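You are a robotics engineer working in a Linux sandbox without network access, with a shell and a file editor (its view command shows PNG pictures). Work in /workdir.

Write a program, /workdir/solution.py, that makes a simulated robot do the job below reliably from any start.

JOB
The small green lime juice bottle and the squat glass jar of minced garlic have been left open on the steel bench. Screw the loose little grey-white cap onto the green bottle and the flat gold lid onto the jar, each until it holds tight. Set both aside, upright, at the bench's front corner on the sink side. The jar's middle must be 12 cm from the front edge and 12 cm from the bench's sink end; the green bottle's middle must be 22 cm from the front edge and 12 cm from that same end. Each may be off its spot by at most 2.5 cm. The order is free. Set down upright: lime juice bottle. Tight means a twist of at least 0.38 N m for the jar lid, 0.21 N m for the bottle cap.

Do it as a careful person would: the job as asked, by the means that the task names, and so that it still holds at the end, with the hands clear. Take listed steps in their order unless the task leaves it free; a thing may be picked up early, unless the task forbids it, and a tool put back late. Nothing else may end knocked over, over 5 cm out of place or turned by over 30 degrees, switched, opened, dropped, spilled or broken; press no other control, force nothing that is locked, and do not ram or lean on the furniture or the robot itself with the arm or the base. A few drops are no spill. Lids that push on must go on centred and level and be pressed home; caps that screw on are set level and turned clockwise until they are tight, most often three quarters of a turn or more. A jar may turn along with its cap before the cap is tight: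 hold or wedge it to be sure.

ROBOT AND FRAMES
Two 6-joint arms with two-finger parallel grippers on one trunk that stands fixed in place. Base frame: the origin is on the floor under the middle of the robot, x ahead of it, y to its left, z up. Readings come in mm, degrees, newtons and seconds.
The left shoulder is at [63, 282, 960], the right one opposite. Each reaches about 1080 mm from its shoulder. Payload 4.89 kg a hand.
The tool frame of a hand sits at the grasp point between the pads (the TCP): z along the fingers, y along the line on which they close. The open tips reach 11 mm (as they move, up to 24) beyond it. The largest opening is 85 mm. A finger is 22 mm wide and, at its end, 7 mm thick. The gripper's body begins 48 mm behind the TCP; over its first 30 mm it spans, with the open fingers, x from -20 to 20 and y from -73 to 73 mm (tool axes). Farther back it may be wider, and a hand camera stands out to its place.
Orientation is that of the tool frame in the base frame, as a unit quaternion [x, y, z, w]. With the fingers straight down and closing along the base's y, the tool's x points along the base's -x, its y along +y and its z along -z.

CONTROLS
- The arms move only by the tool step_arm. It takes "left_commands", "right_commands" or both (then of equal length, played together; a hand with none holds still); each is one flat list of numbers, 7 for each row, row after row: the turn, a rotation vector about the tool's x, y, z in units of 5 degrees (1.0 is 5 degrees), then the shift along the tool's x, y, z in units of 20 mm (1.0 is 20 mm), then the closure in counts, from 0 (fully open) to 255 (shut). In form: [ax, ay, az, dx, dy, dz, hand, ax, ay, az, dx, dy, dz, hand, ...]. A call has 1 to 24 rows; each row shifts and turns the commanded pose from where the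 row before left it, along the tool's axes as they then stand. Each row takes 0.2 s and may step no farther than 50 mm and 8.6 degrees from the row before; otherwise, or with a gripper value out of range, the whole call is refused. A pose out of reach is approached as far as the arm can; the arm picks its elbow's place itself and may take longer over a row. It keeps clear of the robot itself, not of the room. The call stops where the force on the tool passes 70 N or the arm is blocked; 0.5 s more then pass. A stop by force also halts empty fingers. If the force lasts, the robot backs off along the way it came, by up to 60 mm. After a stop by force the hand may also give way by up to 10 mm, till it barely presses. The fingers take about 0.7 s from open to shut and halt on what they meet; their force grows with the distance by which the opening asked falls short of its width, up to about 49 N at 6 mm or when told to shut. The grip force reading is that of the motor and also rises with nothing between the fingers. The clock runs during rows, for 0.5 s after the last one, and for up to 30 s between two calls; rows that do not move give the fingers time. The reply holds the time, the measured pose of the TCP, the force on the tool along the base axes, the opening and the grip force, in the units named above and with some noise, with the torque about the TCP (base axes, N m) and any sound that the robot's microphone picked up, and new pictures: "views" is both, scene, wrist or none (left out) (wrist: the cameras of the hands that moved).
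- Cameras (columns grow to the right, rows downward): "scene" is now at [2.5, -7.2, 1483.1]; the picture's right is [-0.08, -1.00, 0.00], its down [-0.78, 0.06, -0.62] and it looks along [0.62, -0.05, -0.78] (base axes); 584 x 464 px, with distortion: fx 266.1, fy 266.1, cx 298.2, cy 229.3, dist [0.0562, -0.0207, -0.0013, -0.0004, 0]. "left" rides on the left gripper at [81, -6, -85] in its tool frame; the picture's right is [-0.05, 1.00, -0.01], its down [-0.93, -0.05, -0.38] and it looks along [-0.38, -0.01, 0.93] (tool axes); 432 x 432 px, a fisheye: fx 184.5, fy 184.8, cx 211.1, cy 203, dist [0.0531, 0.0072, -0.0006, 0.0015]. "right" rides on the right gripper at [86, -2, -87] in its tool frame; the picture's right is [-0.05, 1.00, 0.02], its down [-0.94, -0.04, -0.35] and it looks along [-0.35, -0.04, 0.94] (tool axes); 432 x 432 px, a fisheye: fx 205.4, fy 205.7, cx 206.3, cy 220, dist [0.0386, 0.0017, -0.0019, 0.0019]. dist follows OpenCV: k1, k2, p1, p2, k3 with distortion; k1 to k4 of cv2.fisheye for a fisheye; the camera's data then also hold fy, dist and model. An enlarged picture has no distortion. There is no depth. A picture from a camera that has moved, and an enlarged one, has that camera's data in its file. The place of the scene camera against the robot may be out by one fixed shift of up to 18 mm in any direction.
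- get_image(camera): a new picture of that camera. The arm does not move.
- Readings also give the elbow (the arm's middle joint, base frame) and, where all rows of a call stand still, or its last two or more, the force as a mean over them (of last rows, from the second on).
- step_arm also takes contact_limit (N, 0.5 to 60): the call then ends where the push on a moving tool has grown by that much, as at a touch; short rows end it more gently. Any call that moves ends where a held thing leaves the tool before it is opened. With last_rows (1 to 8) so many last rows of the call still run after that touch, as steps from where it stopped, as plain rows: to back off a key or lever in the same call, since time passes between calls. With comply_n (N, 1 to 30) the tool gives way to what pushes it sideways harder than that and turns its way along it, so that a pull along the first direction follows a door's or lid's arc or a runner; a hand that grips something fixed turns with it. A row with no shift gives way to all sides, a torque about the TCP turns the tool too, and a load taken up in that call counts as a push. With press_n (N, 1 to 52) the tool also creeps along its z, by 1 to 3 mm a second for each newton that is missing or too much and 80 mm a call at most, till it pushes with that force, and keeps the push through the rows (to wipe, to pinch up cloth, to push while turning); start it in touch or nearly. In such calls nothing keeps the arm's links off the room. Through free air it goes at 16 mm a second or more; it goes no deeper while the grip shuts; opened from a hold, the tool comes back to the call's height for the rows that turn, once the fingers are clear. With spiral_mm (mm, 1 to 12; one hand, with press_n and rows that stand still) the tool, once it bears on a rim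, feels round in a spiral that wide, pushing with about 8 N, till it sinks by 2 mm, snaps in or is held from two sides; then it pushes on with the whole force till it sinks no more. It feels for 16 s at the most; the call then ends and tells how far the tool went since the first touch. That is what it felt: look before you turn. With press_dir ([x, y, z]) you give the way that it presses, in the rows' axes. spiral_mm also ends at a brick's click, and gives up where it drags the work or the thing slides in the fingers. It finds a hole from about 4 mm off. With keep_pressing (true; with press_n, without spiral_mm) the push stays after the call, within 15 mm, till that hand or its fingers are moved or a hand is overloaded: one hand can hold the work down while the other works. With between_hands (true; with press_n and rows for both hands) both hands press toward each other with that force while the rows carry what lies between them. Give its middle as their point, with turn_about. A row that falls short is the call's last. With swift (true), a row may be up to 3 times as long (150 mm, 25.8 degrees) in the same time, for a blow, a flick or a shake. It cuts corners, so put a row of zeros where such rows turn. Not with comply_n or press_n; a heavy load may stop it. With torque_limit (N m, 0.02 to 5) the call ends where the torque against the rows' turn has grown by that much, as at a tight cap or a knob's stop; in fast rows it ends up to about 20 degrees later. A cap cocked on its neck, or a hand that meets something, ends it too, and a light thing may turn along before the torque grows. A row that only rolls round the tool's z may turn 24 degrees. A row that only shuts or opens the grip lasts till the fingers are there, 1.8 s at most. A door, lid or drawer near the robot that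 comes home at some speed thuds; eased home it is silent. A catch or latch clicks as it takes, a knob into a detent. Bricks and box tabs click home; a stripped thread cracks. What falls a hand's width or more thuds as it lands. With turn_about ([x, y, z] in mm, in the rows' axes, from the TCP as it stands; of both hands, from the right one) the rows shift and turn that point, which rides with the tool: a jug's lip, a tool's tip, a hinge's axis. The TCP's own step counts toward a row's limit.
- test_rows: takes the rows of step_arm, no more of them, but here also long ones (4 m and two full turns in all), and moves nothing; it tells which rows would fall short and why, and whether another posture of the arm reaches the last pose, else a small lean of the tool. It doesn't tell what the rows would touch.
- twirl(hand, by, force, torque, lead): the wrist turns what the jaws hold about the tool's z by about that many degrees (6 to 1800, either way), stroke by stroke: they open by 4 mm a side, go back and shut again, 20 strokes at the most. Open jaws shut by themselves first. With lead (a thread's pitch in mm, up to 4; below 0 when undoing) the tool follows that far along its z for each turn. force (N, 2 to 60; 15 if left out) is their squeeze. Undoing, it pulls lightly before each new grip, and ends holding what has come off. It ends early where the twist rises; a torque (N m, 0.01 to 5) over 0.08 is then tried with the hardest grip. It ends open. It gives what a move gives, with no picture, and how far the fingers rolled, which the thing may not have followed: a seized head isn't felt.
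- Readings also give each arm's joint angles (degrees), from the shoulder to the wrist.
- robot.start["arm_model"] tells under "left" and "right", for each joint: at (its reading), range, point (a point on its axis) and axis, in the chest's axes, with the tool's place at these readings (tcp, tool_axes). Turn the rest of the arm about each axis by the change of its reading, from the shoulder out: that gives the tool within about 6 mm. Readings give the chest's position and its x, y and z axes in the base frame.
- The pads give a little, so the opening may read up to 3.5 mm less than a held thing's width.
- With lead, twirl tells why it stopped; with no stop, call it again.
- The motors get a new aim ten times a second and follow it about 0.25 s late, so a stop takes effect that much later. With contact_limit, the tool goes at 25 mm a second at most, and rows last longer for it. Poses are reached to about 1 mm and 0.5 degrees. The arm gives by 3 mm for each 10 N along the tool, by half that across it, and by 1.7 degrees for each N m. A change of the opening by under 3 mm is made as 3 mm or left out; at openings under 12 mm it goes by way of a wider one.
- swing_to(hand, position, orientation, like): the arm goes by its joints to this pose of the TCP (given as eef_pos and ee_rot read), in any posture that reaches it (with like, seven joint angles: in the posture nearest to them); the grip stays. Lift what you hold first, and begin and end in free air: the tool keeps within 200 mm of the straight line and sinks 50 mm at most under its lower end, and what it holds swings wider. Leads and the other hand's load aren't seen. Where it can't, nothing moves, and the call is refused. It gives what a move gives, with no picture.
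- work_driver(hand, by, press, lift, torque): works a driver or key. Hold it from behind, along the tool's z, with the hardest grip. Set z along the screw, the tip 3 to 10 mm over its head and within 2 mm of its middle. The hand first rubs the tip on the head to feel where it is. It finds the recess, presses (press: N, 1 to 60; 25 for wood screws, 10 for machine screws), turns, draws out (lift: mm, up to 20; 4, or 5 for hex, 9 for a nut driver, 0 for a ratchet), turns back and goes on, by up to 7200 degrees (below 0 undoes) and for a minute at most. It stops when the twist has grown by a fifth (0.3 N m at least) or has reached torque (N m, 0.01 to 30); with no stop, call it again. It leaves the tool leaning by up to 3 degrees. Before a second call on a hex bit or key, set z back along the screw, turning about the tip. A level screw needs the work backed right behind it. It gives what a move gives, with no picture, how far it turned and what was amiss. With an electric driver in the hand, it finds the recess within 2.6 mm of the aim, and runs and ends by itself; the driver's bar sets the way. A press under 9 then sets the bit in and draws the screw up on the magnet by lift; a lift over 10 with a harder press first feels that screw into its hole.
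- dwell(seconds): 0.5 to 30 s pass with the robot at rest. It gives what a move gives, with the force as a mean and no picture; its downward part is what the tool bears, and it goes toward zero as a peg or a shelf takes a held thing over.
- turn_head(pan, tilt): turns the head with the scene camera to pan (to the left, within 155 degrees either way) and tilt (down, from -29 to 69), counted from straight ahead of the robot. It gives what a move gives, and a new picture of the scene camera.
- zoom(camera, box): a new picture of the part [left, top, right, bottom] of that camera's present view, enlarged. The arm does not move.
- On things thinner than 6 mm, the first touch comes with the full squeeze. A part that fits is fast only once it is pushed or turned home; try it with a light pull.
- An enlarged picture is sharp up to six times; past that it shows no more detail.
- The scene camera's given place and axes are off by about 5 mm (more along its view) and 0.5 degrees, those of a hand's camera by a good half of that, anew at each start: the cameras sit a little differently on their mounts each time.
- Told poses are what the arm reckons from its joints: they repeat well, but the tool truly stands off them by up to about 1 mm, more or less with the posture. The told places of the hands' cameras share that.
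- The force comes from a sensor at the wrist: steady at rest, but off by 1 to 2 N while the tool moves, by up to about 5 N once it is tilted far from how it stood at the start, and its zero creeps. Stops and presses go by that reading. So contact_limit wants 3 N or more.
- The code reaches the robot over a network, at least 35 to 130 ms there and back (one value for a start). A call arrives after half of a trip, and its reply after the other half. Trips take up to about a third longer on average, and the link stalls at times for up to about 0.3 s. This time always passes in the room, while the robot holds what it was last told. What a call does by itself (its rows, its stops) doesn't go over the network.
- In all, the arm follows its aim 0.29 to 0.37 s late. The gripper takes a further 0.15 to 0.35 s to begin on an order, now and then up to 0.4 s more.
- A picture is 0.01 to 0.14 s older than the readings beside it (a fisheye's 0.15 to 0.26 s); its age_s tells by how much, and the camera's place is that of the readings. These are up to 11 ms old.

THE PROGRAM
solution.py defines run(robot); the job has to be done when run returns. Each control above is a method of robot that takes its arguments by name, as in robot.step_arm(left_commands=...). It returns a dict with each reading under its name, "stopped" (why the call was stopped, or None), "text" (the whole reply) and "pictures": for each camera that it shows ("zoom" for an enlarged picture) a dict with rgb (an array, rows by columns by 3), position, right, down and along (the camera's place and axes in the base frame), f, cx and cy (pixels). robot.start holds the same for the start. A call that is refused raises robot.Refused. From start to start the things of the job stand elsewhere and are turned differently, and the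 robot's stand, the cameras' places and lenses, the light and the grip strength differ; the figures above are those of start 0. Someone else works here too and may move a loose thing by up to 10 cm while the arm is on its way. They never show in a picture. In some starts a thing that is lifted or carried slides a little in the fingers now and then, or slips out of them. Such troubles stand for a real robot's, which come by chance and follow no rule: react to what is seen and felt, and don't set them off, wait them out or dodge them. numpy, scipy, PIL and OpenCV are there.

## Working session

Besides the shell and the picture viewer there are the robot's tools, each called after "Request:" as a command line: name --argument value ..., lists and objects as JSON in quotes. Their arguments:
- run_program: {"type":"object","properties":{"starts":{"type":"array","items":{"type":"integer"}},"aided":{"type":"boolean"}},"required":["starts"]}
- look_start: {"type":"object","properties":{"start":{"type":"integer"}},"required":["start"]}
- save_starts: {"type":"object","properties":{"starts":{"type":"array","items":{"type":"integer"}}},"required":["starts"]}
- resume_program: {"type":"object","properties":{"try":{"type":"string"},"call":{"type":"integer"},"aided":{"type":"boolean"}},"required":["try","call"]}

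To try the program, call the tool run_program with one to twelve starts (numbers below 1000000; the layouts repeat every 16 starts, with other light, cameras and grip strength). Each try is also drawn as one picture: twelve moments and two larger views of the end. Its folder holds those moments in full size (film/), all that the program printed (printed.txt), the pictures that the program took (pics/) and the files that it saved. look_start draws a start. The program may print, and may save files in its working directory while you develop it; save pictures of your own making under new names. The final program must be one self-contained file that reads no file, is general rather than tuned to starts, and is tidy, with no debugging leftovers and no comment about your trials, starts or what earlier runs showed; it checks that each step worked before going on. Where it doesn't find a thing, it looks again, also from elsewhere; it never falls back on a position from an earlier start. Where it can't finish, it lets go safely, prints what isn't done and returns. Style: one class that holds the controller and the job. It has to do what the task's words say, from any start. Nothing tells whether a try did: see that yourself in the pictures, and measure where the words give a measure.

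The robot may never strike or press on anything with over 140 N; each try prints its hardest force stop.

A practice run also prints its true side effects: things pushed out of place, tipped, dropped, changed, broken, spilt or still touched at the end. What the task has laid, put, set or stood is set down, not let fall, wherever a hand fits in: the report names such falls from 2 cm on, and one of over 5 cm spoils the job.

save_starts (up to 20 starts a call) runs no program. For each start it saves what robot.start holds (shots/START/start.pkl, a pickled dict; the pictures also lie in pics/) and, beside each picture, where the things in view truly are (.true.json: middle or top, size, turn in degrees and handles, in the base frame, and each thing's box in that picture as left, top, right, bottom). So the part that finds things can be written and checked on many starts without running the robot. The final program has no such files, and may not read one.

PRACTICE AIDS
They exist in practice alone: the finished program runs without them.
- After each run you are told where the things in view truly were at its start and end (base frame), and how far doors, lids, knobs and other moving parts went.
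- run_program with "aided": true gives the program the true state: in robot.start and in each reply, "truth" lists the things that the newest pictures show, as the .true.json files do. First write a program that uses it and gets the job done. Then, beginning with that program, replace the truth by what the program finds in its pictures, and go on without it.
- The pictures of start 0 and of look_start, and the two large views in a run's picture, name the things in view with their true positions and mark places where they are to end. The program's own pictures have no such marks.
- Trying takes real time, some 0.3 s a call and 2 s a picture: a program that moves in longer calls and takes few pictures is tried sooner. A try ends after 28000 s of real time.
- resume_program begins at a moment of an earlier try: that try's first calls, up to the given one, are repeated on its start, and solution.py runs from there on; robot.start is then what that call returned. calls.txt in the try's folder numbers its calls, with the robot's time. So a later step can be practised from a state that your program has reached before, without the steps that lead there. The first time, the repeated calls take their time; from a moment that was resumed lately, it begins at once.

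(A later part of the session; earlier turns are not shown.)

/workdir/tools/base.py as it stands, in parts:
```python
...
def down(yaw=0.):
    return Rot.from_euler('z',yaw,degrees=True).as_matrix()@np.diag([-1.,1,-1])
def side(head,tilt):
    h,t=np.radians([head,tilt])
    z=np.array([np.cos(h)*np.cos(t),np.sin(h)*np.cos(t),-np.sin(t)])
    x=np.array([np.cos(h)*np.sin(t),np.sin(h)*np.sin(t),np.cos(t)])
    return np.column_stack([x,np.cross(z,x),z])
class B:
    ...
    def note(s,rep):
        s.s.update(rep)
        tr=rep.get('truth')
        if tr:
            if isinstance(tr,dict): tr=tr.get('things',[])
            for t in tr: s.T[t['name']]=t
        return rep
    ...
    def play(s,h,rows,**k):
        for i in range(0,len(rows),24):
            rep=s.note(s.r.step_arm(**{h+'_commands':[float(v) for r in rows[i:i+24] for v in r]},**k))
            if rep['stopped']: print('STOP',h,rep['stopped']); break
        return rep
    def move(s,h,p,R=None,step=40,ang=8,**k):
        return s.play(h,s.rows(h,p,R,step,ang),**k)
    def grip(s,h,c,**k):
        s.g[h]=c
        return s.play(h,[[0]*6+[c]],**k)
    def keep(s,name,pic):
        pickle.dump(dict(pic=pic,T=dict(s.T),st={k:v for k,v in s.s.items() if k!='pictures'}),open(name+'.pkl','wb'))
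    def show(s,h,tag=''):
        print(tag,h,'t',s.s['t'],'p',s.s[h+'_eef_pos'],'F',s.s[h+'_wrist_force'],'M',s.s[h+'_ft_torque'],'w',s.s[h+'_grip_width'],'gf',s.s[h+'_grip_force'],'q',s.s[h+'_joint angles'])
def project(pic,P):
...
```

Request:
run_program --starts '[0]' --aided true

```text
start 0: the program ran to its end; ended at 41 s after 43 calls; force stops 0; side effects: none; picture: runs/002_start0/film.png
truly, at the start (base frame, mm): lime juice bottle middle [576.0, 268.0, 920.0], turned 132.0 degrees; garlic jar middle [741.0, 53.0, 899.0], turned -125.0 degrees; packing bench top [894.0, 429.0, 877.0], turned -86.0 degrees; bottle cap middle [615.0, 404.0, 888.0], turned -63.0 degrees; jar lid middle [666.0, -27.0, 882.0], turned -37.0 degrees; returned clamshell lid middle [885.0, 458.0, 940.0], turned to -0.0 degrees (shut 0.0, open 150.0); mouldy strawberry middle [862.0, 438.0, 893.0], turned -167.0 degrees; strawberry middle [880.0, 410.0, 895.0], turned 16.0 degrees; stirring paddle middle [818.0, 70.0, 881.0], turned -84.0 degrees; strawberry middle [853.0, 500.0, 895.0], turned 17.0 degrees; returned clamshell middle [885.0, 458.0, 900.0], turned -73.0 degrees; strawberry middle [917.0, 414.0, 895.0], turned -162.0 degrees; strawberry middle [907.0, 469.0, 895.0], turned 17.0 degrees
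truly, at the end (base frame, mm): lime juice bottle middle [576.0, 268.0, 920.0], turned 132.0 degrees; garlic jar middle [741.0, 53.0, 899.0], turned -125.0 degrees; packing bench top [894.0, 429.0, 877.0], turned -86.0 degrees; bottle cap middle [615.0, 404.0, 888.0], turned -63.0 degrees; jar lid middle [666.0, -27.0, 882.0], turned -37.0 degrees; returned clamshell lid middle [885.0, 458.0, 940.0], turned to -0.0 degrees (shut 0.0, open 150.0); mouldy strawberry middle [862.0, 438.0, 893.0], turned -167.0 degrees; strawberry middle [853.0, 500.0, 895.0], turned 17.0 degrees
truly, parts that move: returned clamshell lid turns from 0 (shut) to 150 (open) degrees: -0 at the start, -0 to -0 on the way, -0 at the end; empty clamshell lid turns from 0 (shut) to 150 (open) degrees: -0 at the start, -0 to -0 on the way, -0 at the end; top supply cabinet drawer slides from 0 (shut) to 465 (open) mm: 0 at the start, 0 to 0 on the way, 0 at the end; second supply cabinet drawer slides from 0 (shut) to 465 (open) mm: 0 at the start, 0 to 0 on the way, 0 at the end
ot: [0.0, 1.0, -0.001, 0.0]
left_wrist_force: [-0.5, 0.0, 0.0]
left_ft_torque: [-0.01, -0.07, 0.0]
left_grip_width: 85.2
left_grip_force: 0.1
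left_joint angles: [-12.3, 12.6, 0.0, 105.3, 117.9, 89.9, -12.3]
left_elbow: [152.1, 433.0, 1375.0]
right_eef_pos: [665.0, -27.6, 937.0]
right_ee_rot: [0.0, 1.0, 0.001, -0.001]
right_wrist_force: [-0.2, 0.3, 0.0]
right_ft_torque: [-0.05, -0.03, 0.0]
right_grip_width: 85.2
right_grip_force: 0.1
right_joint angles: [22.2, 34.3, 0.0, 75.4, 109.7, 89.9, 22.2]
right_elbow: [279.1, -323.2, 1311.0]
right joints allow a turn about the tool's z of: [150.0, -190.0]
chest position: [-0.1, 0.0, 960.0]
chest axes: [[1.0, 0.0, 0.0], [0.0, 1.0, 0.0], [0.0, 0.0, 1.0]]
head pan, tilt: [-4.7, 51.6]
 right t 28.2 p [500.4, 0.4, 1251.6] F [-0.2, 0.0, -0.7] M [0.01, -0.03, 0.0] w 85.2 gf 0.1 q [31.0, 16.8, 0.0, 54.4, 71.2, 90.1, -58.8]
hand {'position': array([ 2.7300e+01, -1.0000e-01,  1.5402e+03]), 'right': array([-0.001, -1.   ,  0.   ]), 'down': array([-3.428e-01,  4.000e-04, -9.394e-01]), 'along': array([ 0.9394, -0.001 , -0.3428]), 'f': 823.4, 'cx': 295.4, 'cy': 176.6, 'age_s': 0.017, 'rgb': (462, 584, 3)} ['stopped', 'text', '3.09 times; it has an f, cx and cy of its own', 'truth', 'pictures']
0 right t 30.9 p [500.5, 0.3, 1251.3] F [-0.3, 0.0, -0.6] M [0.02, -0.05, 0.0] w 85.2 gf 0.2 q [31.0, 16.8, 0.0, 54.4, 71.1, 90.1, -58.7]
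30 right t 32.0 p [500.5, 0.3, 1251.4] F [-0.7, 0.1, -0.2] M [-0.01, -0.11, 0.01] w 75.2 gf 0.1 q [31.0, 16.8, 0.0, 54.4, 71.1, 90.1, -59.2]
60 right t 33.3 p [500.5, 0.3, 1251.4] F [-0.9, 0.0, -0.4] M [0.02, -0.13, 0.01] w 65.2 gf 0.0 q [31.0, 16.8, 0.0, 54.4, 71.2, 90.1, -59.2]
90 right t 34.6 p [500.5, 0.3, 1251.4] F [-0.7, 0.1, -0.3] M [0.01, -0.1, 0.0] w 55.2 gf 0.1 q [31.0, 16.8, 0.0, 54.4, 71.1, 90.1, -59.2]
120 right t 36.0 p [500.5, 0.3, 1251.4] F [-0.7, -0.2, -0.4] M [0.05, -0.1, 0.01] w 45.2 gf 0.1 q [31.0, 16.8, 0.0, 54.4, 71.2, 90.1, -59.2]
150 right t 37.3 p [500.5, 0.3, 1251.4] F [-0.5, 0.0, -0.2] M [0.03, -0.07, 0.02] w 35.2 gf 0.0 q [31.0, 16.8, 0.0, 54.4, 71.2, 90.1, -59.2]
180 right t 38.4 p [500.5, 0.3, 1251.4] F [-0.7, 0.1, -0.2] M [-0.01, -0.1, 0.0] w 25.2 gf 0.0 q [31.0, 16.8, 0.0, 54.4, 71.2, 90.1, -59.2]
210 right t 39.7 p [500.5, 0.3, 1251.4] F [-0.7, 0.2, -0.6] M [-0.03, -0.1, 0.01] w 15.2 gf 0.1 q [31.0, 16.8, 0.0, 54.4, 71.2, 90.1, -59.2]
255 right t 41.1 p [500.5, 0.3, 1251.4] F [-0.7, 0.3, -0.3] M [-0.04, -0.1, 0.01] w 0.0 gf 36.2 q [31.0, 16.8, 0.0, 54.4, 71.2, 90.1, -59.2]
```

```bash
cd /workdir && ls runs/002_start0 runs/002_start0/pics && head -c 3500 runs/002_start0/printed.txt; cat > tools/mont.py <<'E'
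import sys,pickle,numpy as np
from PIL import Image, ImageDraw
def load(f):
    if f.endswith('.pkl'):
        d=pickle.load(open(f,'rb')); return Image.fromarray(d['pic']['rgb'])
    return Image.open(f).convert('RGB')
def mont(fs,out,cols=4,w=400,labels=None):
    ims=[load(f) if isinstance(f,str) else Image.fromarray(f) for f in fs]
    h=max(int(i.height*w/i.width) for i in ims)
    rows=(len(ims)+cols-1)//cols
    M=Image.new('RGB',(cols*w,rows*h))
    for k,i in enumerate(ims):
        i=i.resize((w,int(i.height*w/i.width)),Image.LANCZOS)
        t=labels[k] if labels else (fs[k].split('/')[-1] if isinstance(fs[k],str) else '')
        ImageDraw.Draw(i).text((2,2),t,fill=(255,255,0))
        M.paste(i,((k%cols)*w,(k//cols)*h))
    M.save(out)
if __name__=='__main__':
    mont(sys.argv[4:],sys.argv[1],int(sys.argv[2]),int(sys.argv[3]))
E
R=runs/002_start0; python3 tools/mont.py pics/m.png 4 400 $R/s_lime_juice_bottle.pkl $R/s_bottle_cap.pkl $R/s_garlic_jar.pkl $R/s_jar_lid.pkl $R/h_lime_juice_bottle.pkl $R/h_bottle_cap.pkl $R/h_garlic_jar.pkl $R/h_jar_lid.pkl $R/h_lime_juice_bottle_full.pkl $R/h_bottle_cap_full.pkl $R/h_garlic_jar_full.pkl $R/hand.pkl
```

```text
runs/002_start0:
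calls.txt
film
film.png
h_bottle_cap.pkl
h_bottle_cap_full.pkl
h_garlic_jar.pkl
h_garlic_jar_full.pkl
h_jar_lid.pkl
h_jar_lid_full.pkl
h_lime_juice_bottle.pkl
h_lime_juice_bottle_full.pkl
hand.pkl
hand_full.pkl
pics
printed.txt
s_bottle_cap.pkl
s_bottle_cap_full.pkl
s_garlic_jar.pkl
s_garlic_jar_full.pkl
s_jar_lid.pkl
s_jar_lid_full.pkl
s_lime_juice_bottle.pkl
s_lime_juice_bottle_full.pkl
solution.py

runs/002_start0/pics:
000_left.json
000_left.png
000_right.json
000_right.png
000_scene.json
000_scene.png
001_scene.json
001_scene.png
002_zoom.json
002_zoom.png
006_left.json
006_left.png
007_zoom.json
007_zoom.png
008_scene.json
008_scene.png
009_zoom.json
009_zoom.png
013_left.json
013_left.png
014_zoom.json
014_zoom.png
015_scene.json
015_scene.png
016_zoom.json
016_zoom.png
021_right.json
021_right.png
022_zoom.json
022_zoom.png
023_scene.json
023_scene.png
024_zoom.json
024_zoom.png
029_right.json
029_right.png
030_zoom.json
030_zoom.png
035_scene.json
035_scene.png
036_scene.json
036_scene.png
037_zoom.json
037_zoom.png
<class 'list'>
s_lime_juice_bottle {'position': array([   2.5,   -7.2, 1483.1]), 'right': array([-0.0815, -0.9967,  0.    ]), 'down': array([-0.7812,  0.0639, -0.6211]), 'along': array([ 0.619 , -0.0506, -0.7838]), 'f': 2066.1, 'cx': 1145.0, 'cy': 448.4, 'age_s': 0.021, 'rgb': (462, 584, 3)} ['stopped', 'text', '7.76 times; it has an f, cx and cy of its own', 'truth', 'pictures']
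[np.float64(576.0), np.float64(268.0), 1013.0]
 left t 3.5 p [575.9, 267.7, 1013.2] F [-0.2, -0.1, 0.2] M [0.02, -0.02, 0.01] w 85.2 gf 0.0 q [2.0, 6.8, 0.0, 102.0, 108.8, 90.0, 2.0]
h_lime_juice_bottle {'position': array([ 495.3,  263.1, 1097.2]), 'right': array([0.0463, 0.9988, 0.008 ]), 'down': array([ 0.9257, -0.0459,  0.3754]), 'along': array([ 0.3754, -0.01  , -0.9269]), 'f': 517.9, 'cx': 196.1, 'cy': 192.4, 'age_s': 0.194, 'rgb': (432, 432, 3)} ['stopped', 'text', '2.81 times; it has an f, cx and cy of its own', 'truth', 'pictures']
s_bottle_cap {'position': array([   2.5,   -7.2, 1483.1]), 'right': array([-0.0815, -0.9967,  0.    ]), 'down': array([-0.7812,  0.0639, -0.6211]), 'along': array([ 0.619 , -0.0506, -0.7838]), 'f': 2074.4, 'cx': 1449.2, 'cy': 440.2, 'age_s': 0.022, 'rgb': (462, 584, 3)} ['stopped', 'text', '7.80 times; it has an f, cx and cy of its own', 'truth', 'pictures']
[np.float64(615.0), np.float64(404.0), 950.0]
 left t 8.4 p [615.1, 403.6, 948.9] F [-0.2, 0.0, 0.6] M [0.0, -0.02, 0.01] w 85.2 gf 0.1 q [-12.3, 12.6, 0.0, 105.3, 117.8, 89.9, -12.3]
h_bottle_cap {'position': array([ 534.2,  399.3, 1032.7]), 'right': array([0.0465, 0.9988, 0.0068]), 'down': array([ 0.9259, -0.0458,  0.3752]), 'along': array([ 0.375 , -0.0112, -0.9269]), 'f': 505.5, 'cx': 189.2, 'cy': 143.5, 'age_s': 0.224, 'rgb': (432, 432, 3)} ['stopped', 'text', '2.74 times; it has an f, cx and cy of its own', 'truth', 'pictures']
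s_garlic_jar {'position': array([   2.6,   -7.1, 1483.1]), 'right': array([-0.0815, -0.9967,  0.    ]), 'down': array([-0.7812,  0.0638, -0.621 ]), 'along': array([ 0.619 , -0.0506, -0.7838]), 'f': 2068.9, 'cx': 571.8, 'cy': 711.9, 'age_s': 0.021, 'rgb': (462, 584, 3)} ['stopped', 'text', '7.77 times; it has an f, cx and cy of its own', 'truth', 'pictures']
[np.float64(741.0), np.float64(53.0), 971.0]
 right t 14.4 p [741.0, 52.9, 972.1] F [-0.2, 0.1, -0.1] M [0.0, -0.03, 0.02] w 85.2 gf 0.0 q [25.5, 50.1, 0.0, 42.5, 92.8, 90.0, 25.5]
h_garlic_jar {'position': array([ 656.9,   50.8, 1058. ]), 'right': array([ 0.0525,  0.9983, -0.0254]), 'down': array([ 0.9348, -0.0401,  0.3529]), 'along': array([ 0.3513, -0.0422, -0.9353]), 'f': 569.4, 'cx': 176.9, 'cy': 134.4, 'age_s': 0.209, 'rgb': (432, 432, 3)} ['stopped', 'text', '2.77 times; it has an f, cx and cy of its own', 'truth', 'pictures']
s_jar_lid {'position': array([   2.5,   -7.2, 1483.1]), 'right': array([-0.0815, -0.9967,  0.    ]), 'down': array([-0.7812,  0.0638, -0.6211]), 'along': array([ 0.619 , -0.0506, -0.7838]), 'f': 2060.6, 'cx': 378.5, 'cy': 572.3, 'age_s': 0.017, 'rgb': (462, 584, 3)} ['stopped', 'text', '7.74 times; it has an f, cx and cy of its own', 'truth', 'pictures']
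[np.float64(666.0), np.float64(-27.0), 937.0]
 right t 21.2 p [665.0, -27.6, 937.0] F [-0.2, 0.3, 0.0] M [-0.05, -0.03, 0.0] w 85.2 gf 0.1 q [22.2, 34.3, 0.0, 75.4, 109.7, 89.9, 22.2]
h_jar_lid {'position': array([ 581.2,  -29.6, 1023.5]), 'right': array([ 0.0518,  0.9984, -0.0245]), 'down': array([ 0.9356, -0.04  ,  0.3507]), 'along': array([ 0.3492, -0.0411, -0.9362]), 'f': 558.4, 'cx': 173.5, 'cy': 96.4, 'a
```

View /workdir/pics/m.png

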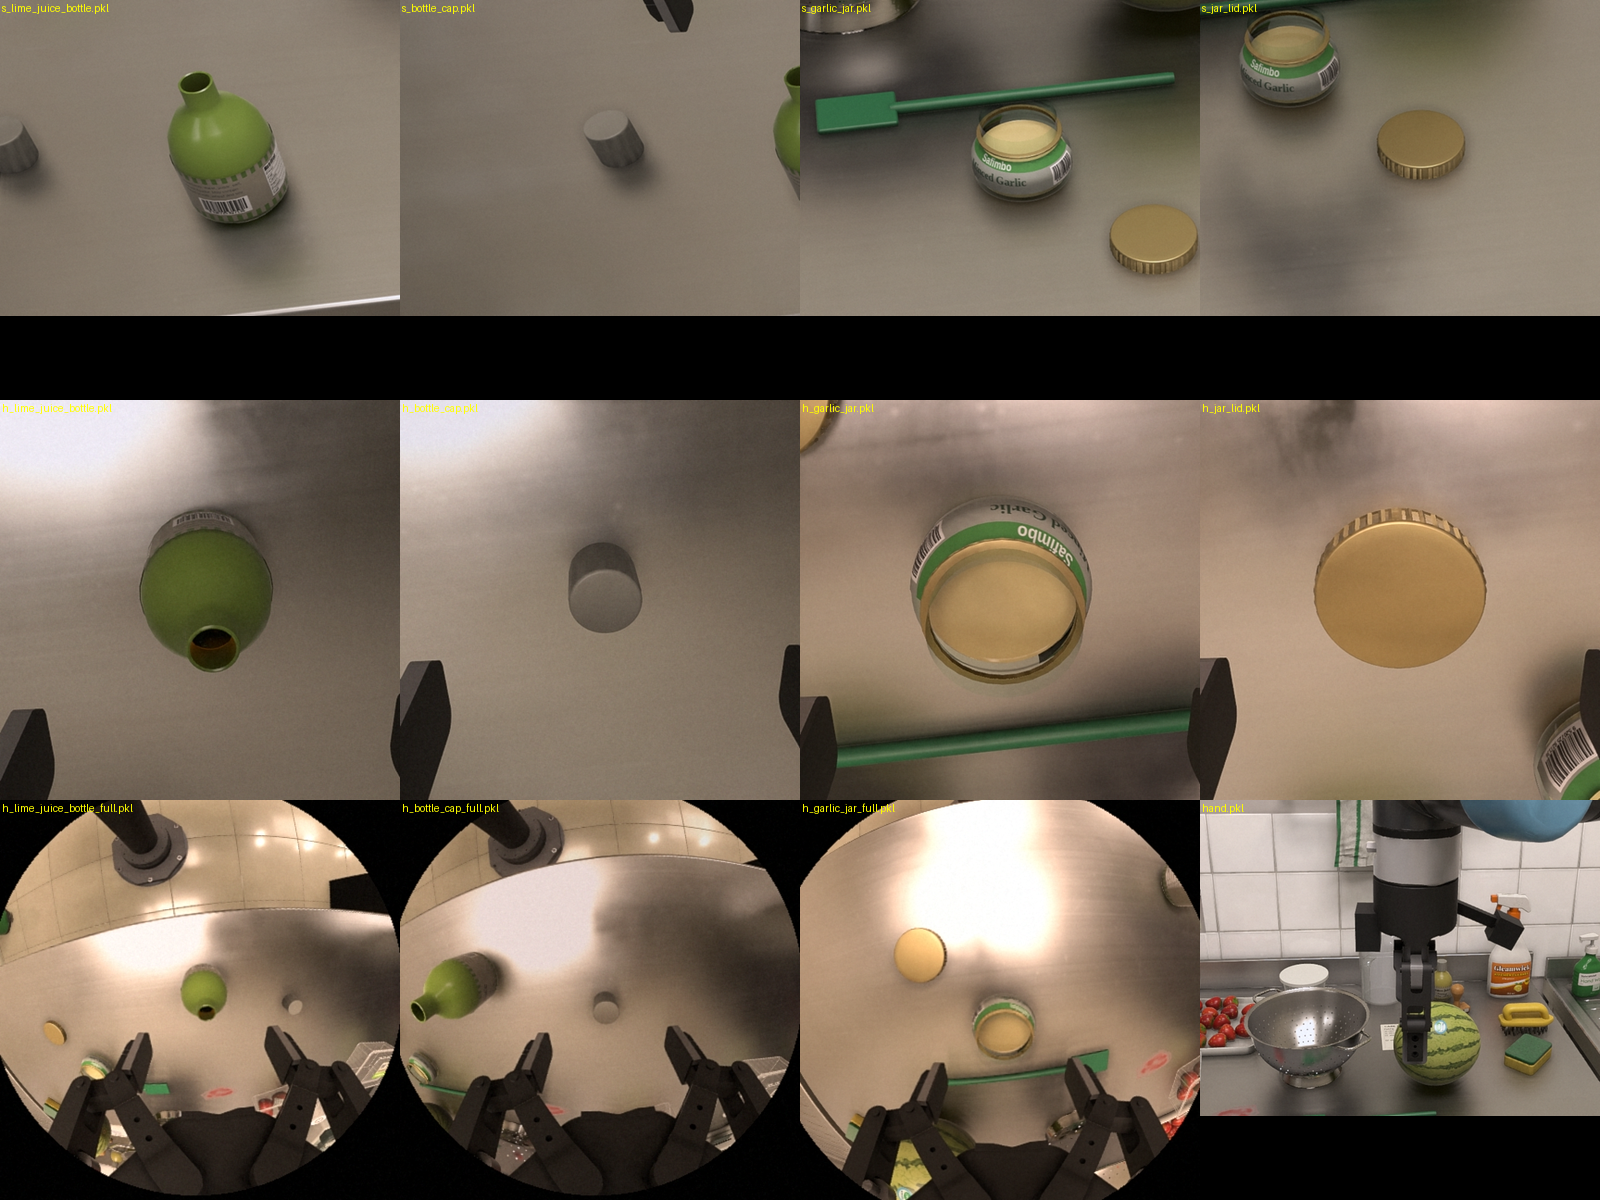

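```bash
cd /workdir && cat > /tmp/a.py <<'E'
import sys; sys.path.insert(0,'tools')
from base import *
import cv2
d=pickle.load(open('runs/002_start0/hand.pkl','rb')); pic=d['pic']; st=d['st']
p=np.array(st['right_eef_pos']); R=Rot.from_quat(st['right_ee_rot']).as_matrix()
xs=np.arange(-100,130,.33); zs=np.arange(-220,40,.33)
X,Z=np.meshgrid(xs,zs)
P=p+X.reshape(-1,1)*R[:,0]+Z.reshape(-1,1)*R[:,2]
uv=project(pic,P).astype(np.float32).reshape(*X.shape,2)
im=cv2.remap(pic['rgb'],uv[...,0],uv[...,1],cv2.INTER_CUBIC)
im=(255*(im/255.)**.6).astype(np.uint8)
for x in range(-100,130,20):
    c=int((x+100)/.33); cv2.line(im,(c,0),(c,im.shape[0]),(255,0,0),1); cv2.putText(im,str(x),(c,12),0,.4,(0,0,255))
for z in range(-220,40,20):
    c=int((z+220)/.33); cv2.line(im,(0,c),(im.shape[1],c),(255,0,0),1); cv2.putText(im,str(z),(0,c),0,.4,(0,0,255))
cv2.imwrite('pics/m.png',im[...,::-1])
E
python3 /tmp/a.py; cat runs/002_start0/calls.txt | cut -c1-200 | head -12
```

```text
1 0.1 s get_image
2 0.2 s zoom
3 1.3 s step_arm
4 2.2 s step_arm
5 3.5 s step_arm
6 3.7 s get_image
7 3.8 s zoom
8 3.9 s get_image
9 4.0 s zoom
10 5.4 s step_arm
11 6.9 s step_arm
12 8.4 s step_arm
```

View /workdir/pics/m.png

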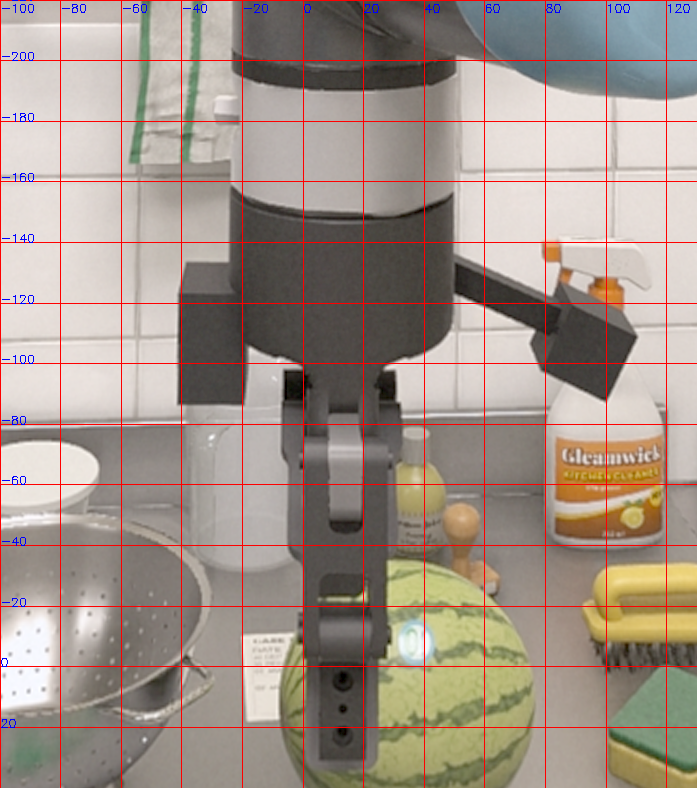

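```bash
cd /workdir && cat > /tmp/a.py <<'E'
import sys,json; sys.path.insert(0,'tools')
from base import *
from mont import mont
import cv2
out=[]
for s in [0,5,13]:
  d=pickle.load(open(f'shots/{s}/start.pkl','rb'))
  T={}
  for c in ['scene','left','right']:
    for t in json.load(open(f'shots/{s}/pics/000_{c}.true.json'))['things']: T.setdefault(t['name'],t)
  b=T['packing bench']; z=b['top'][2]
  for c in ['scene','right']:
    pic=d['pictures'][c]
    xs=np.arange(950,400,-1.); ys=np.arange(200,-650,-1.)
    Y,X=np.meshgrid(ys,xs)
    uv=project(pic,np.column_stack([X.ravel(),Y.ravel(),np.full(X.size,z)])).astype(np.float32).reshape(*X.shape,2)
    im=cv2.remap(pic['rgb'],uv[...,0],uv[...,1],cv2.INTER_CUBIC)
    a=np.radians(b['yaw']); u=np.array([np.cos(a),np.sin(a)]); v=np.array([-u[1],u[0]])
    C=[np.array(b['top'][:2])+i*u*b['size'][0]/2+j*v*b['size'][1]/2 for i,j in [(1,1),(1,-1),(-1,-1),(-1,1)]]
    cv2.polylines(im,[np.array([[200-c[1],950-c[0]] for c in C]).round().astype(np.int32)],True,(255,0,0),1)
    out.append(im)
mont(out,'pics/m.png',2,800)
E
python3 /tmp/a.py
```

```text
(no output)
```

View /workdir/pics/m.png

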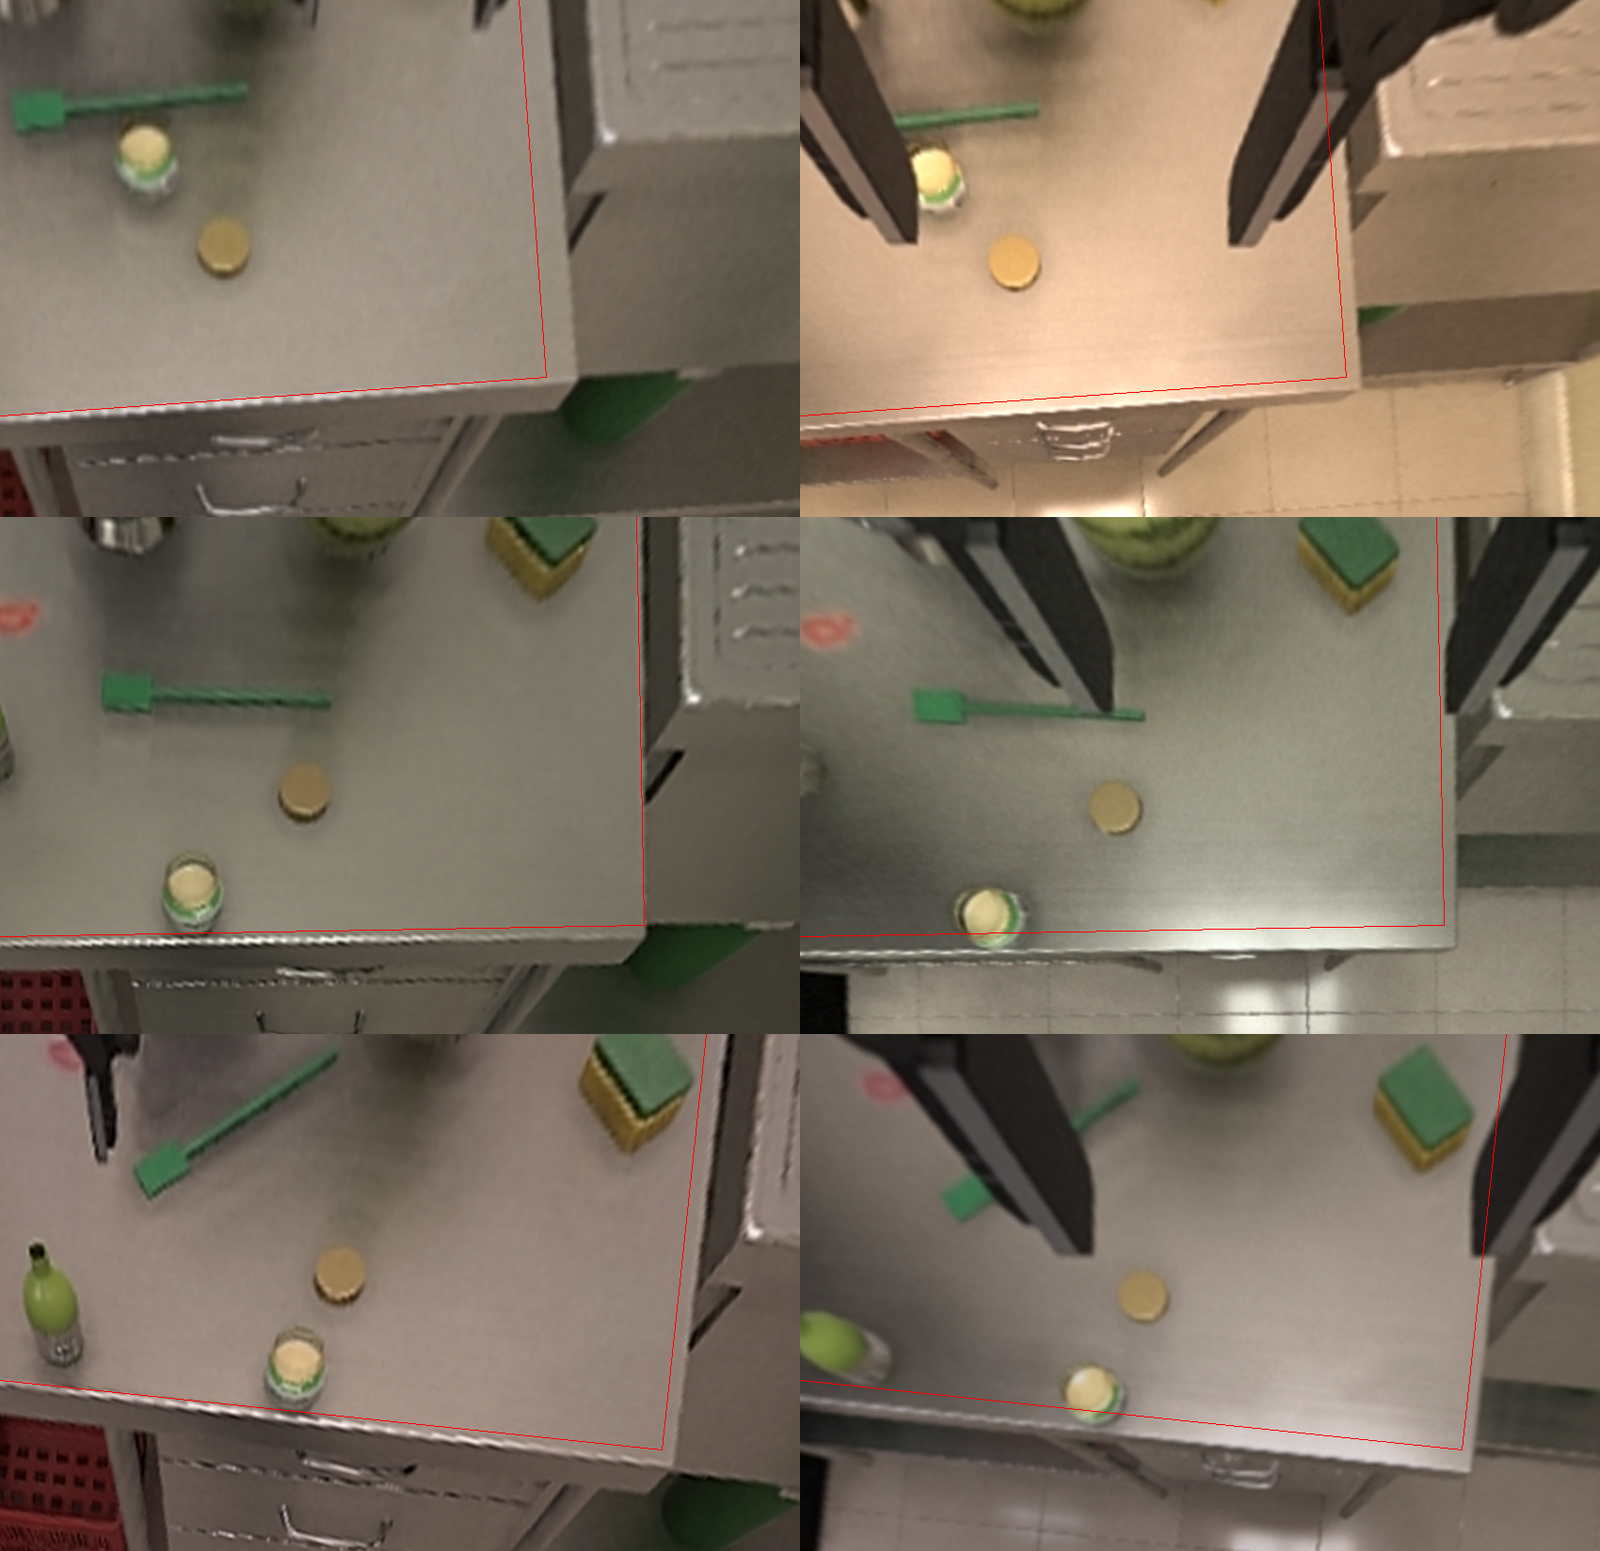

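```bash
cd /workdir && cat >> tools/base.py <<'E'
def cnt(w): return float(np.clip((85.2-w)*3,0,255))
def zoomat(b,cam,P,half,name):
    robot=b.r
    pic=b.note(robot.get_image(camera=cam))['pictures'][cam] if cam!='scene' or not hasattr(b,'sc') else b.sc
    if cam=='scene': b.sc=pic
    u,v=project(pic,P)[0]
    rep=b.note(robot.zoom(camera=cam,box=[int(u-half),int(v-half),int(u+half),int(v+half)]))
    b.keep(name,rep['pictures']['zoom'])
def tr(b,*ns):
    for n in ns:
        t=b.T[n]; print('   T',n,t['centre'],t['yaw'],t['tilt'],t['foot_top_z'])
def extra(rep):
    print('   ..',[l for l in rep['text'].split('\n') if not l.startswith(('left_','right_','chest','head','t:','truth'))])
def bench(b):
    t=b.T['packing bench']; a=np.radians(t['yaw']); u=np.array([np.cos(a),np.sin(a)]); v=np.array([-u[1],u[0]])
    k=t['size'][0]/1600
    corner=np.array(t['top'][:2])+u*(t['size'][0]/2+20*k)-v*(t['size'][1]/2+20*k)
    return corner,-u,v,t['top'][2]
E
cat > tools/e2.py <<'E'
def run(robot):
    b=B(robot); T=dict(b.T); L='left'; Rr='right'
    corner,al,inw,z0=bench(b)
    W=corner+inw*70+al*450; print('W',W)
    head=np.degrees(np.arctan2(inw[1],inw[0]))
    b.move(Rr,[500,-350,1150],down())
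    b.move(L,[*W,1100],down()); b.move(L,[*W,z0+40])
    for w in [85,64,54,35,24,10]:
        b.grip(L,cnt(w))
        rep=b.move(L,[*W,z0],down(),step=2,contact_limit=4); b.show(L,f'touch {w}')
        b.move(L,[*W,z0+35])
    extra(rep)
    b.g[L]=0
    c=T['lime juice bottle']['centre']
    b.move(L,[*W,z0+140]); b.move(L,[c[0],c[1],z0+140],down()); b.move(L,[c[0],c[1],z0+48],down())
    b.grip(L,cnt(50)); b.show(L,'grip bottle')
    zoomat(b,'scene',c,35,'a1')
    b.move(L,[c[0],c[1],z0+68]); b.show(L,'lift'); b.move(L,[*W,z0+68],step=25)
    b.move(L,[*W,z0+40],step=2,contact_limit=4); b.show(L,'down')
    b.grip(L,0); 
    b.move(L,[*W,z0+86+14],down(90)); b.grip(L,cnt(30)); b.grip(L,cnt(14)); b.show(L,'neck')
    zoomat(b,'scene',[*W,z0+60],35,'a2'); tr(b,'lime juice bottle')
    b.grip(L,cnt(30)); b.move(L,[*W,z0+86+14],down(0)); b.grip(L,cnt(14)); b.show(L,'neck'); b.grip(L,cnt(50))
    b.move(L,[*W,z0+140],down())
    c=T['bottle cap']['centre']
    b.move(L,[c[0],c[1],z0+140],down(90)); b.move(L,[c[0],c[1],z0+30],down(90)); b.grip(L,cnt(20)); b.show(L,'cap'); b.grip(L,cnt(36))
    b.move(L,[c[0],c[1],z0+30],down(0)); b.grip(L,cnt(20)); b.show(L,'cap')
    zoomat(b,'left',[c[0],c[1],z0+12],60,'a3'); tr(b,'bottle cap')
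    b.move(L,[c[0],c[1],z0+130],down()); b.move(L,[*W,z0+130],down())
    zoomat(b,'scene',[*W,z0+80],35,'a4'); tr(b,'bottle cap','lime juice bottle')
    zoomat(b,'left',[*W,z0+100],60,'a5')
    rep=b.move(L,[*W,z0+85],down(),step=2,contact_limit=4); b.show(L,'seat'); extra(rep)
    zoomat(b,'scene',[*W,z0+80],35,'a6'); tr(b,'bottle cap','lime juice bottle')
    Rh=side(head,10)@np.diag([-1,-1,1.])
    H=np.array([*W,z0+24]); back=H-90*np.array([*inw,0])
    rows=b.rows(Rr,back+[0,-100,120],Rh)
    print(robot.test_rows(right_commands=[float(v) for r in rows for v in r])['text'])
    b.play(Rr,rows); b.show(Rr)
    b.move(Rr,back,Rh); b.show(Rr)
    b.move(Rr,H,Rh,contact_limit=6); b.show(Rr); print(H)
    b.grip(Rr,cnt(50)); b.show(Rr); b.show(L)
    zoomat(b,'scene',[*W,z0+60],80,'a7'); tr(b,'bottle cap','lime juice bottle')
    b.keep('a8',robot.get_image(camera='scene')['pictures']['scene'])
E
cat tools/base.py tools/e2.py > solution.py
```

```text
(no output)
```

Request:
run_program --starts '[0]' --aided true

```text
start 0: the program ran to its end; ended at 96 s after 62 calls; force stops 0; side effects: lime juice is still touched; lime juice/cap is still touched; picture: runs/003_start0/film.png
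truly, at the start (base frame, mm): lime juice bottle middle [576.0, 268.0, 920.0], turned 132.0 degrees; garlic jar middle [741.0, 53.0, 899.0], turned -125.0 degrees; packing bench top [894.0, 429.0, 877.0], turned -86.0 degrees; bottle cap middle [615.0, 404.0, 888.0], turned -63.0 degrees; jar lid middle [666.0, -27.0, 882.0], turned -37.0 degrees; returned clamshell lid middle [885.0, 458.0, 940.0], turned to -0.0 degrees (shut 0.0, open 150.0); mouldy strawberry middle [862.0, 438.0, 893.0], turned -167.0 degrees; strawberry middle [880.0, 410.0, 895.0], turned 16.0 degrees; stirring paddle middle [818.0, 70.0, 881.0], turned -84.0 degrees; strawberry middle [853.0, 500.0, 895.0], turned 17.0 degrees; returned clamshell middle [885.0, 458.0, 900.0], turned -73.0 degrees; strawberry middle [917.0, 414.0, 895.0], turned -162.0 degrees; strawberry middle [907.0, 469.0, 895.0], turned 17.0 degrees
truly, at the end (base frame, mm): lime juice bottle middle [569.0, 53.0, 920.0], turned 132.0 degrees; garlic jar middle [741.0, 53.0, 899.0], turned -125.0 degrees; packing bench top [894.0, 429.0, 877.0], turned -86.0 degrees; bottle cap middle [568.0, 53.0, 974.0], turned -63.0 degrees; jar lid middle [666.0, -27.0, 882.0], turned -37.0 degrees; stirring paddle middle [818.0, 70.0, 881.0], turned -84.0 degrees; top supply cabinet drawer middle [812.0, -68.0, 733.0], slid to 0.0 (shut 0.0, open 465.0); watermelon middle [941.0, -59.0, 954.0], turned -86.0 degrees; second supply cabinet drawer middle [812.0, -68.0, 598.0], slid to 0.0 (shut 0.0, open 465.0); colander middle [967.0, 185.0, 938.0], turned -132.0 degrees
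truly, parts that move: returned clamshell lid turns from 0 (shut) to 150 (open) degrees: -0 at the start, -0 to -0 on the way, -0 at the end; top supply cabinet drawer slides from 0 (shut) to 465 (open) mm: 0 at the start, 0 to 0 on the way, 0 at the end; second supply cabinet drawer slides from 0 (shut) to 465 (open) mm: 0 at the start, 0 to 0 on the way, 0 at the end; empty clamshell lid turns from 0 (shut) to 150 (open) degrees: -0 at the start, -0 to -0 on the way, -0 at the end
.8, 925.3] F [0.0, 0.0, 0.5] M [0.02, -0.03, 0.02] w 52.8 gf 20.3 q [23.5, 23.1, 0.0, 94.8, 118.0, 90.0, 23.5]
neck left t 57.6 p [569.8, 52.5, 977.5] F [-0.2, 0.2, -0.2] M [-0.04, -0.03, -0.03] w 17.6 gf 23.5 q [23.5, 20.3, 0.0, 90.5, 110.8, 90.1, 113.5]
   T lime juice bottle [569.0, 53.0, 920.0] 132.0 1 [876.0, 963.0]
neck left t 63.7 p [568.5, 53.2, 977.1] F [-0.2, 0.2, -0.2] M [-0.01, -0.02, -0.03] w 17.6 gf 23.1 q [23.4, 20.2, 0.0, 90.7, 110.8, 90.0, 23.1]
cap left t 71.8 p [615.2, 404.4, 907.4] F [-0.3, 0.2, 0.3] M [-0.05, -0.05, 0.0] w 24.0 gf 28.4 q [-12.2, 15.7, 0.0, 108.3, 123.7, 90.3, 77.8]
cap left t 77.8 p [615.0, 404.2, 907.6] F [-0.7, 0.0, 0.1] M [0.0, -0.1, 0.0] w 24.4 gf 27.4 q [-12.3, 15.5, 0.0, 108.7, 124.4, 90.2, -12.5]
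   T bottle cap [615.0, 404.0, 888.0] -63.0 0 [877.0, 900.0]
   T bottle cap [568.0, 54.0, 987.0] -63.0 0 [975.0, 998.0]
   T lime juice bottle [569.0, 53.0, 920.0] 132.0 0 [877.0, 963.0]
STOP left stopped in row 9 (left hand): the force on the tool changed by as much as was asked; the commanded pose now lies on the row's line, as far along as the tool got
seat left t 85.6 p [567.8, 52.6, 993.9] F [-0.2, 0.0, 0.9] M [-0.04, -0.01, 0.01] w 24.4 gf 27.6 q [23.6, 19.4, 0.0, 89.2, 108.5, 90.2, 23.4]
   .. ["left joints allow a turn about the tool's z of: [190.0, -150.0]", "stopped in row 9 (left hand): the force on the tool changed by as much as was asked; the commanded pose now lies on the row's line, as far along as the tool got"]
   T bottle cap [568.0, 53.0, 974.0] -63.0 0 [963.0, 986.0]
   T lime juice bottle [569.0, 53.0, 920.0] 132.0 0 [877.0, 963.0]
every row is in reach
 right t 88.6 p [479.6, -53.6, 1020.7] F [-0.3, -0.2, 1.1] M [-0.09, 0.16, 0.02] w 85.2 gf 0.1 q [42.7, 28.9, 0.0, 129.7, 235.5, 128.1, 8.4]
 right t 90.2 p [478.8, 47.3, 900.5] F [-0.1, 0.1, 0.4] M [-0.08, 0.08, 0.0] w 85.2 gf 0.1 q [52.2, 52.0, 0.0, 112.1, 239.6, 137.5, 10.5]
 right t 94.5 p [569.3, 52.9, 901.2] F [0.0, 0.3, 0.3] M [-0.1, 0.08, -0.06] w 85.2 gf 0.0 q [44.6, 54.2, 0.0, 104.0, 235.4, 129.6, 8.3]
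[568.87337181  52.8289792  901.        ]
 right t 96.2 p [569.1, 52.9, 901.2] F [0.0, 0.3, 0.5] M [-0.1, 0.1, -0.05] w 52.0 gf 11.9 q [44.6, 54.2, 0.0, 104.0, 235.4, 129.6, 8.3]
 left t 96.2 p [567.8, 53.4, 993.6] F [-0.4, 0.1, -0.1] M [-0.07, -0.08, -0.01] w 24.4 gf 27.7 q [23.6, 19.4, 0.0, 89.2, 108.5, 90.2, 23.4]
   T bottle cap [568.0, 53.0, 974.0] -63.0 0 [963.0, 986.0]
   T lime juice bottle [569.0, 53.0, 920.0] 132.0 0 [877.0, 963.0]
```

```bash
cd /workdir && R=runs/003_start0; grep -v STOP $R/printed.txt | head -12 | cut -c1-150; python3 tools/mont.py pics/m.png 4 400 $R/a[1-8].pkl
```

```text
W [568.87337181  52.8289792 ]
touch 85 left t 11.4 p [569.5, 53.1, 887.2] F [-0.3, -0.1, 0.6] M [0.0, -0.05, 0.0] w 85.2 gf 0.3 q [23.5, 25.8, 0.0, 97.2, 123.0, 90.0, 23.5]
touch 64 left t 16.5 p [568.5, 52.9, 894.3] F [0.0, 0.0, 0.9] M [-0.02, -0.03, 0.01] w 64.4 gf 0.4 q [23.5, 25.2, 0.0, 97.0, 122.1, 90.0, 23.5]
touch 54 left t 21.4 p [569.2, 52.9, 896.5] F [0.2, -0.5, 0.7] M [0.08, 0.02, 0.01] w 54.4 gf 0.0 q [23.5, 25.1, 0.0, 96.7, 121.8, 90.0, 23.5]
touch 35 left t 26.0 p [569.2, 53.0, 899.2] F [-0.4, 0.3, 1.2] M [-0.02, -0.03, 0.01] w 35.2 gf 0.5 q [23.5, 24.8, 0.0, 96.6, 121.4, 90.0, 23.5]
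touch 24 left t 30.5 p [568.8, 52.8, 900.5] F [-0.4, 0.3, 1.0] M [-0.02, -0.04, 0.02] w 23.2 gf 0.1 q [23.5, 24.7, 0.0, 96.6, 121.4, 90.0, 23.5]
touch 10 left t 35.2 p [568.3, 52.6, 900.7] F [-0.2, -0.3, 0.6] M [0.05, -0.05, 0.01] w 8.8 gf 0.1 q [23.5, 24.7, 0.0, 96.6, 121.4, 90.0, 23.5]
   .. ["left joints allow a turn about the tool's z of: [190.0, -150.0]", "stopped in row 8 (left hand): the force on the tool changed by as much as w
grip bottle left t 43.3 p [576.7, 267.6, 925.4] F [-0.4, -0.2, 0.6] M [-0.04, 0.0, 0.01] w 52.8 gf 20.0 q [2.0, 12.1, 0.0, 109.9, 122.1, 90.0, 2.0]
lift left t 44.4 p [575.8, 268.0, 944.9] F [-0.2, 0.0, -1.8] M [-0.02, -0.04, -0.01] w 52.8 gf 19.6 q [2.0, 10.6, 0.0, 108.5, 119.1, 90.0, 2.0]
down left t 50.2 p [569.2, 52.8, 925.3] F [0.0, 0.0, 0.5] M [0.02, -0.03, 0.02] w 52.8 gf 20.3 q [23.5, 23.1, 0.0, 94.8, 118.0, 90.0, 23.5]
neck left t 57.6 p [569.8, 52.5, 977.5] F [-0.2, 0.2, -0.2] M [-0.04, -0.03, -0.03] w 17.6 gf 23.5 q [23.5, 20.3, 0.0, 90.5, 110.8, 90.1, 113.5]
```

View /workdir/pics/m.png

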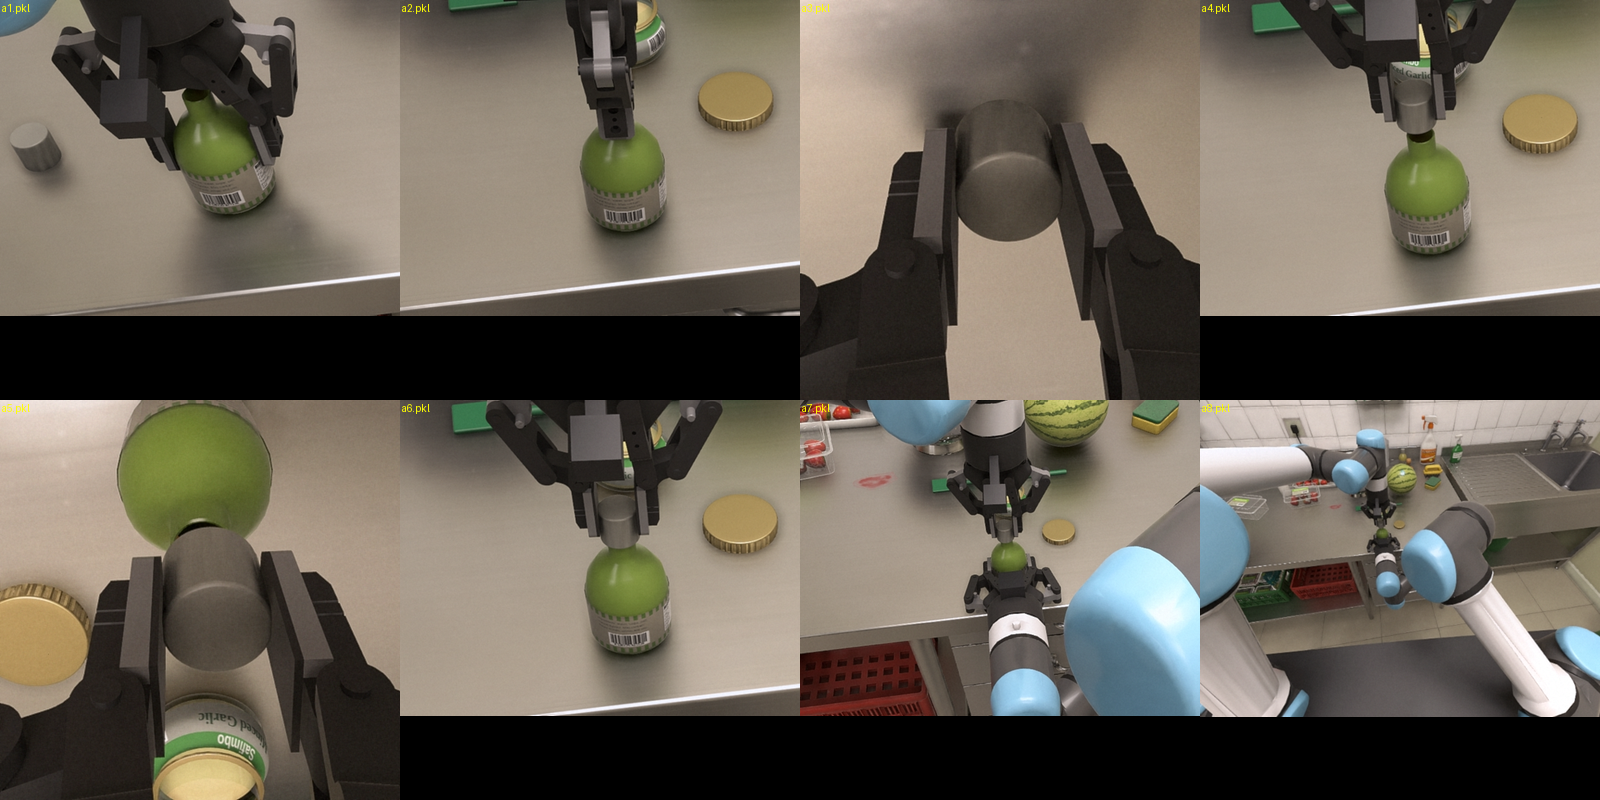

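```bash
cd /workdir && cat > tools/e3.py <<'E'
def run(robot):
    b=B(robot); L='left'; Rr='right'; b.g[L]=cnt(20); b.g[Rr]=cnt(50)
    def st(tag):
        b.show(L,tag); b.note(robot.get_image(camera='left')); tr(b,'bottle cap','lime juice bottle')
    b.grip(Rr,cnt(46)); b.show(Rr)
    rep=b.play(L,[[0]*6+[b.g[L]]]*2,press_n=8,spiral_mm=3); extra(rep); st('spiral')
    for i in range(4):
        rep=b.play(L,[[0,0,2,0,0,0,b.g[L]]]*4,press_n=6,torque_limit=.15); extra(rep); st('turn')
    rep=b.note(robot.twirl(hand=L,by=720,force=20,torque=.3,lead=2.5)); extra(rep); st('twirl')
    zoomat(b,'scene',[569,53,950],35,'a1')
E
cat tools/base.py tools/e3.py > solution.py
```

```text
(no output)
```

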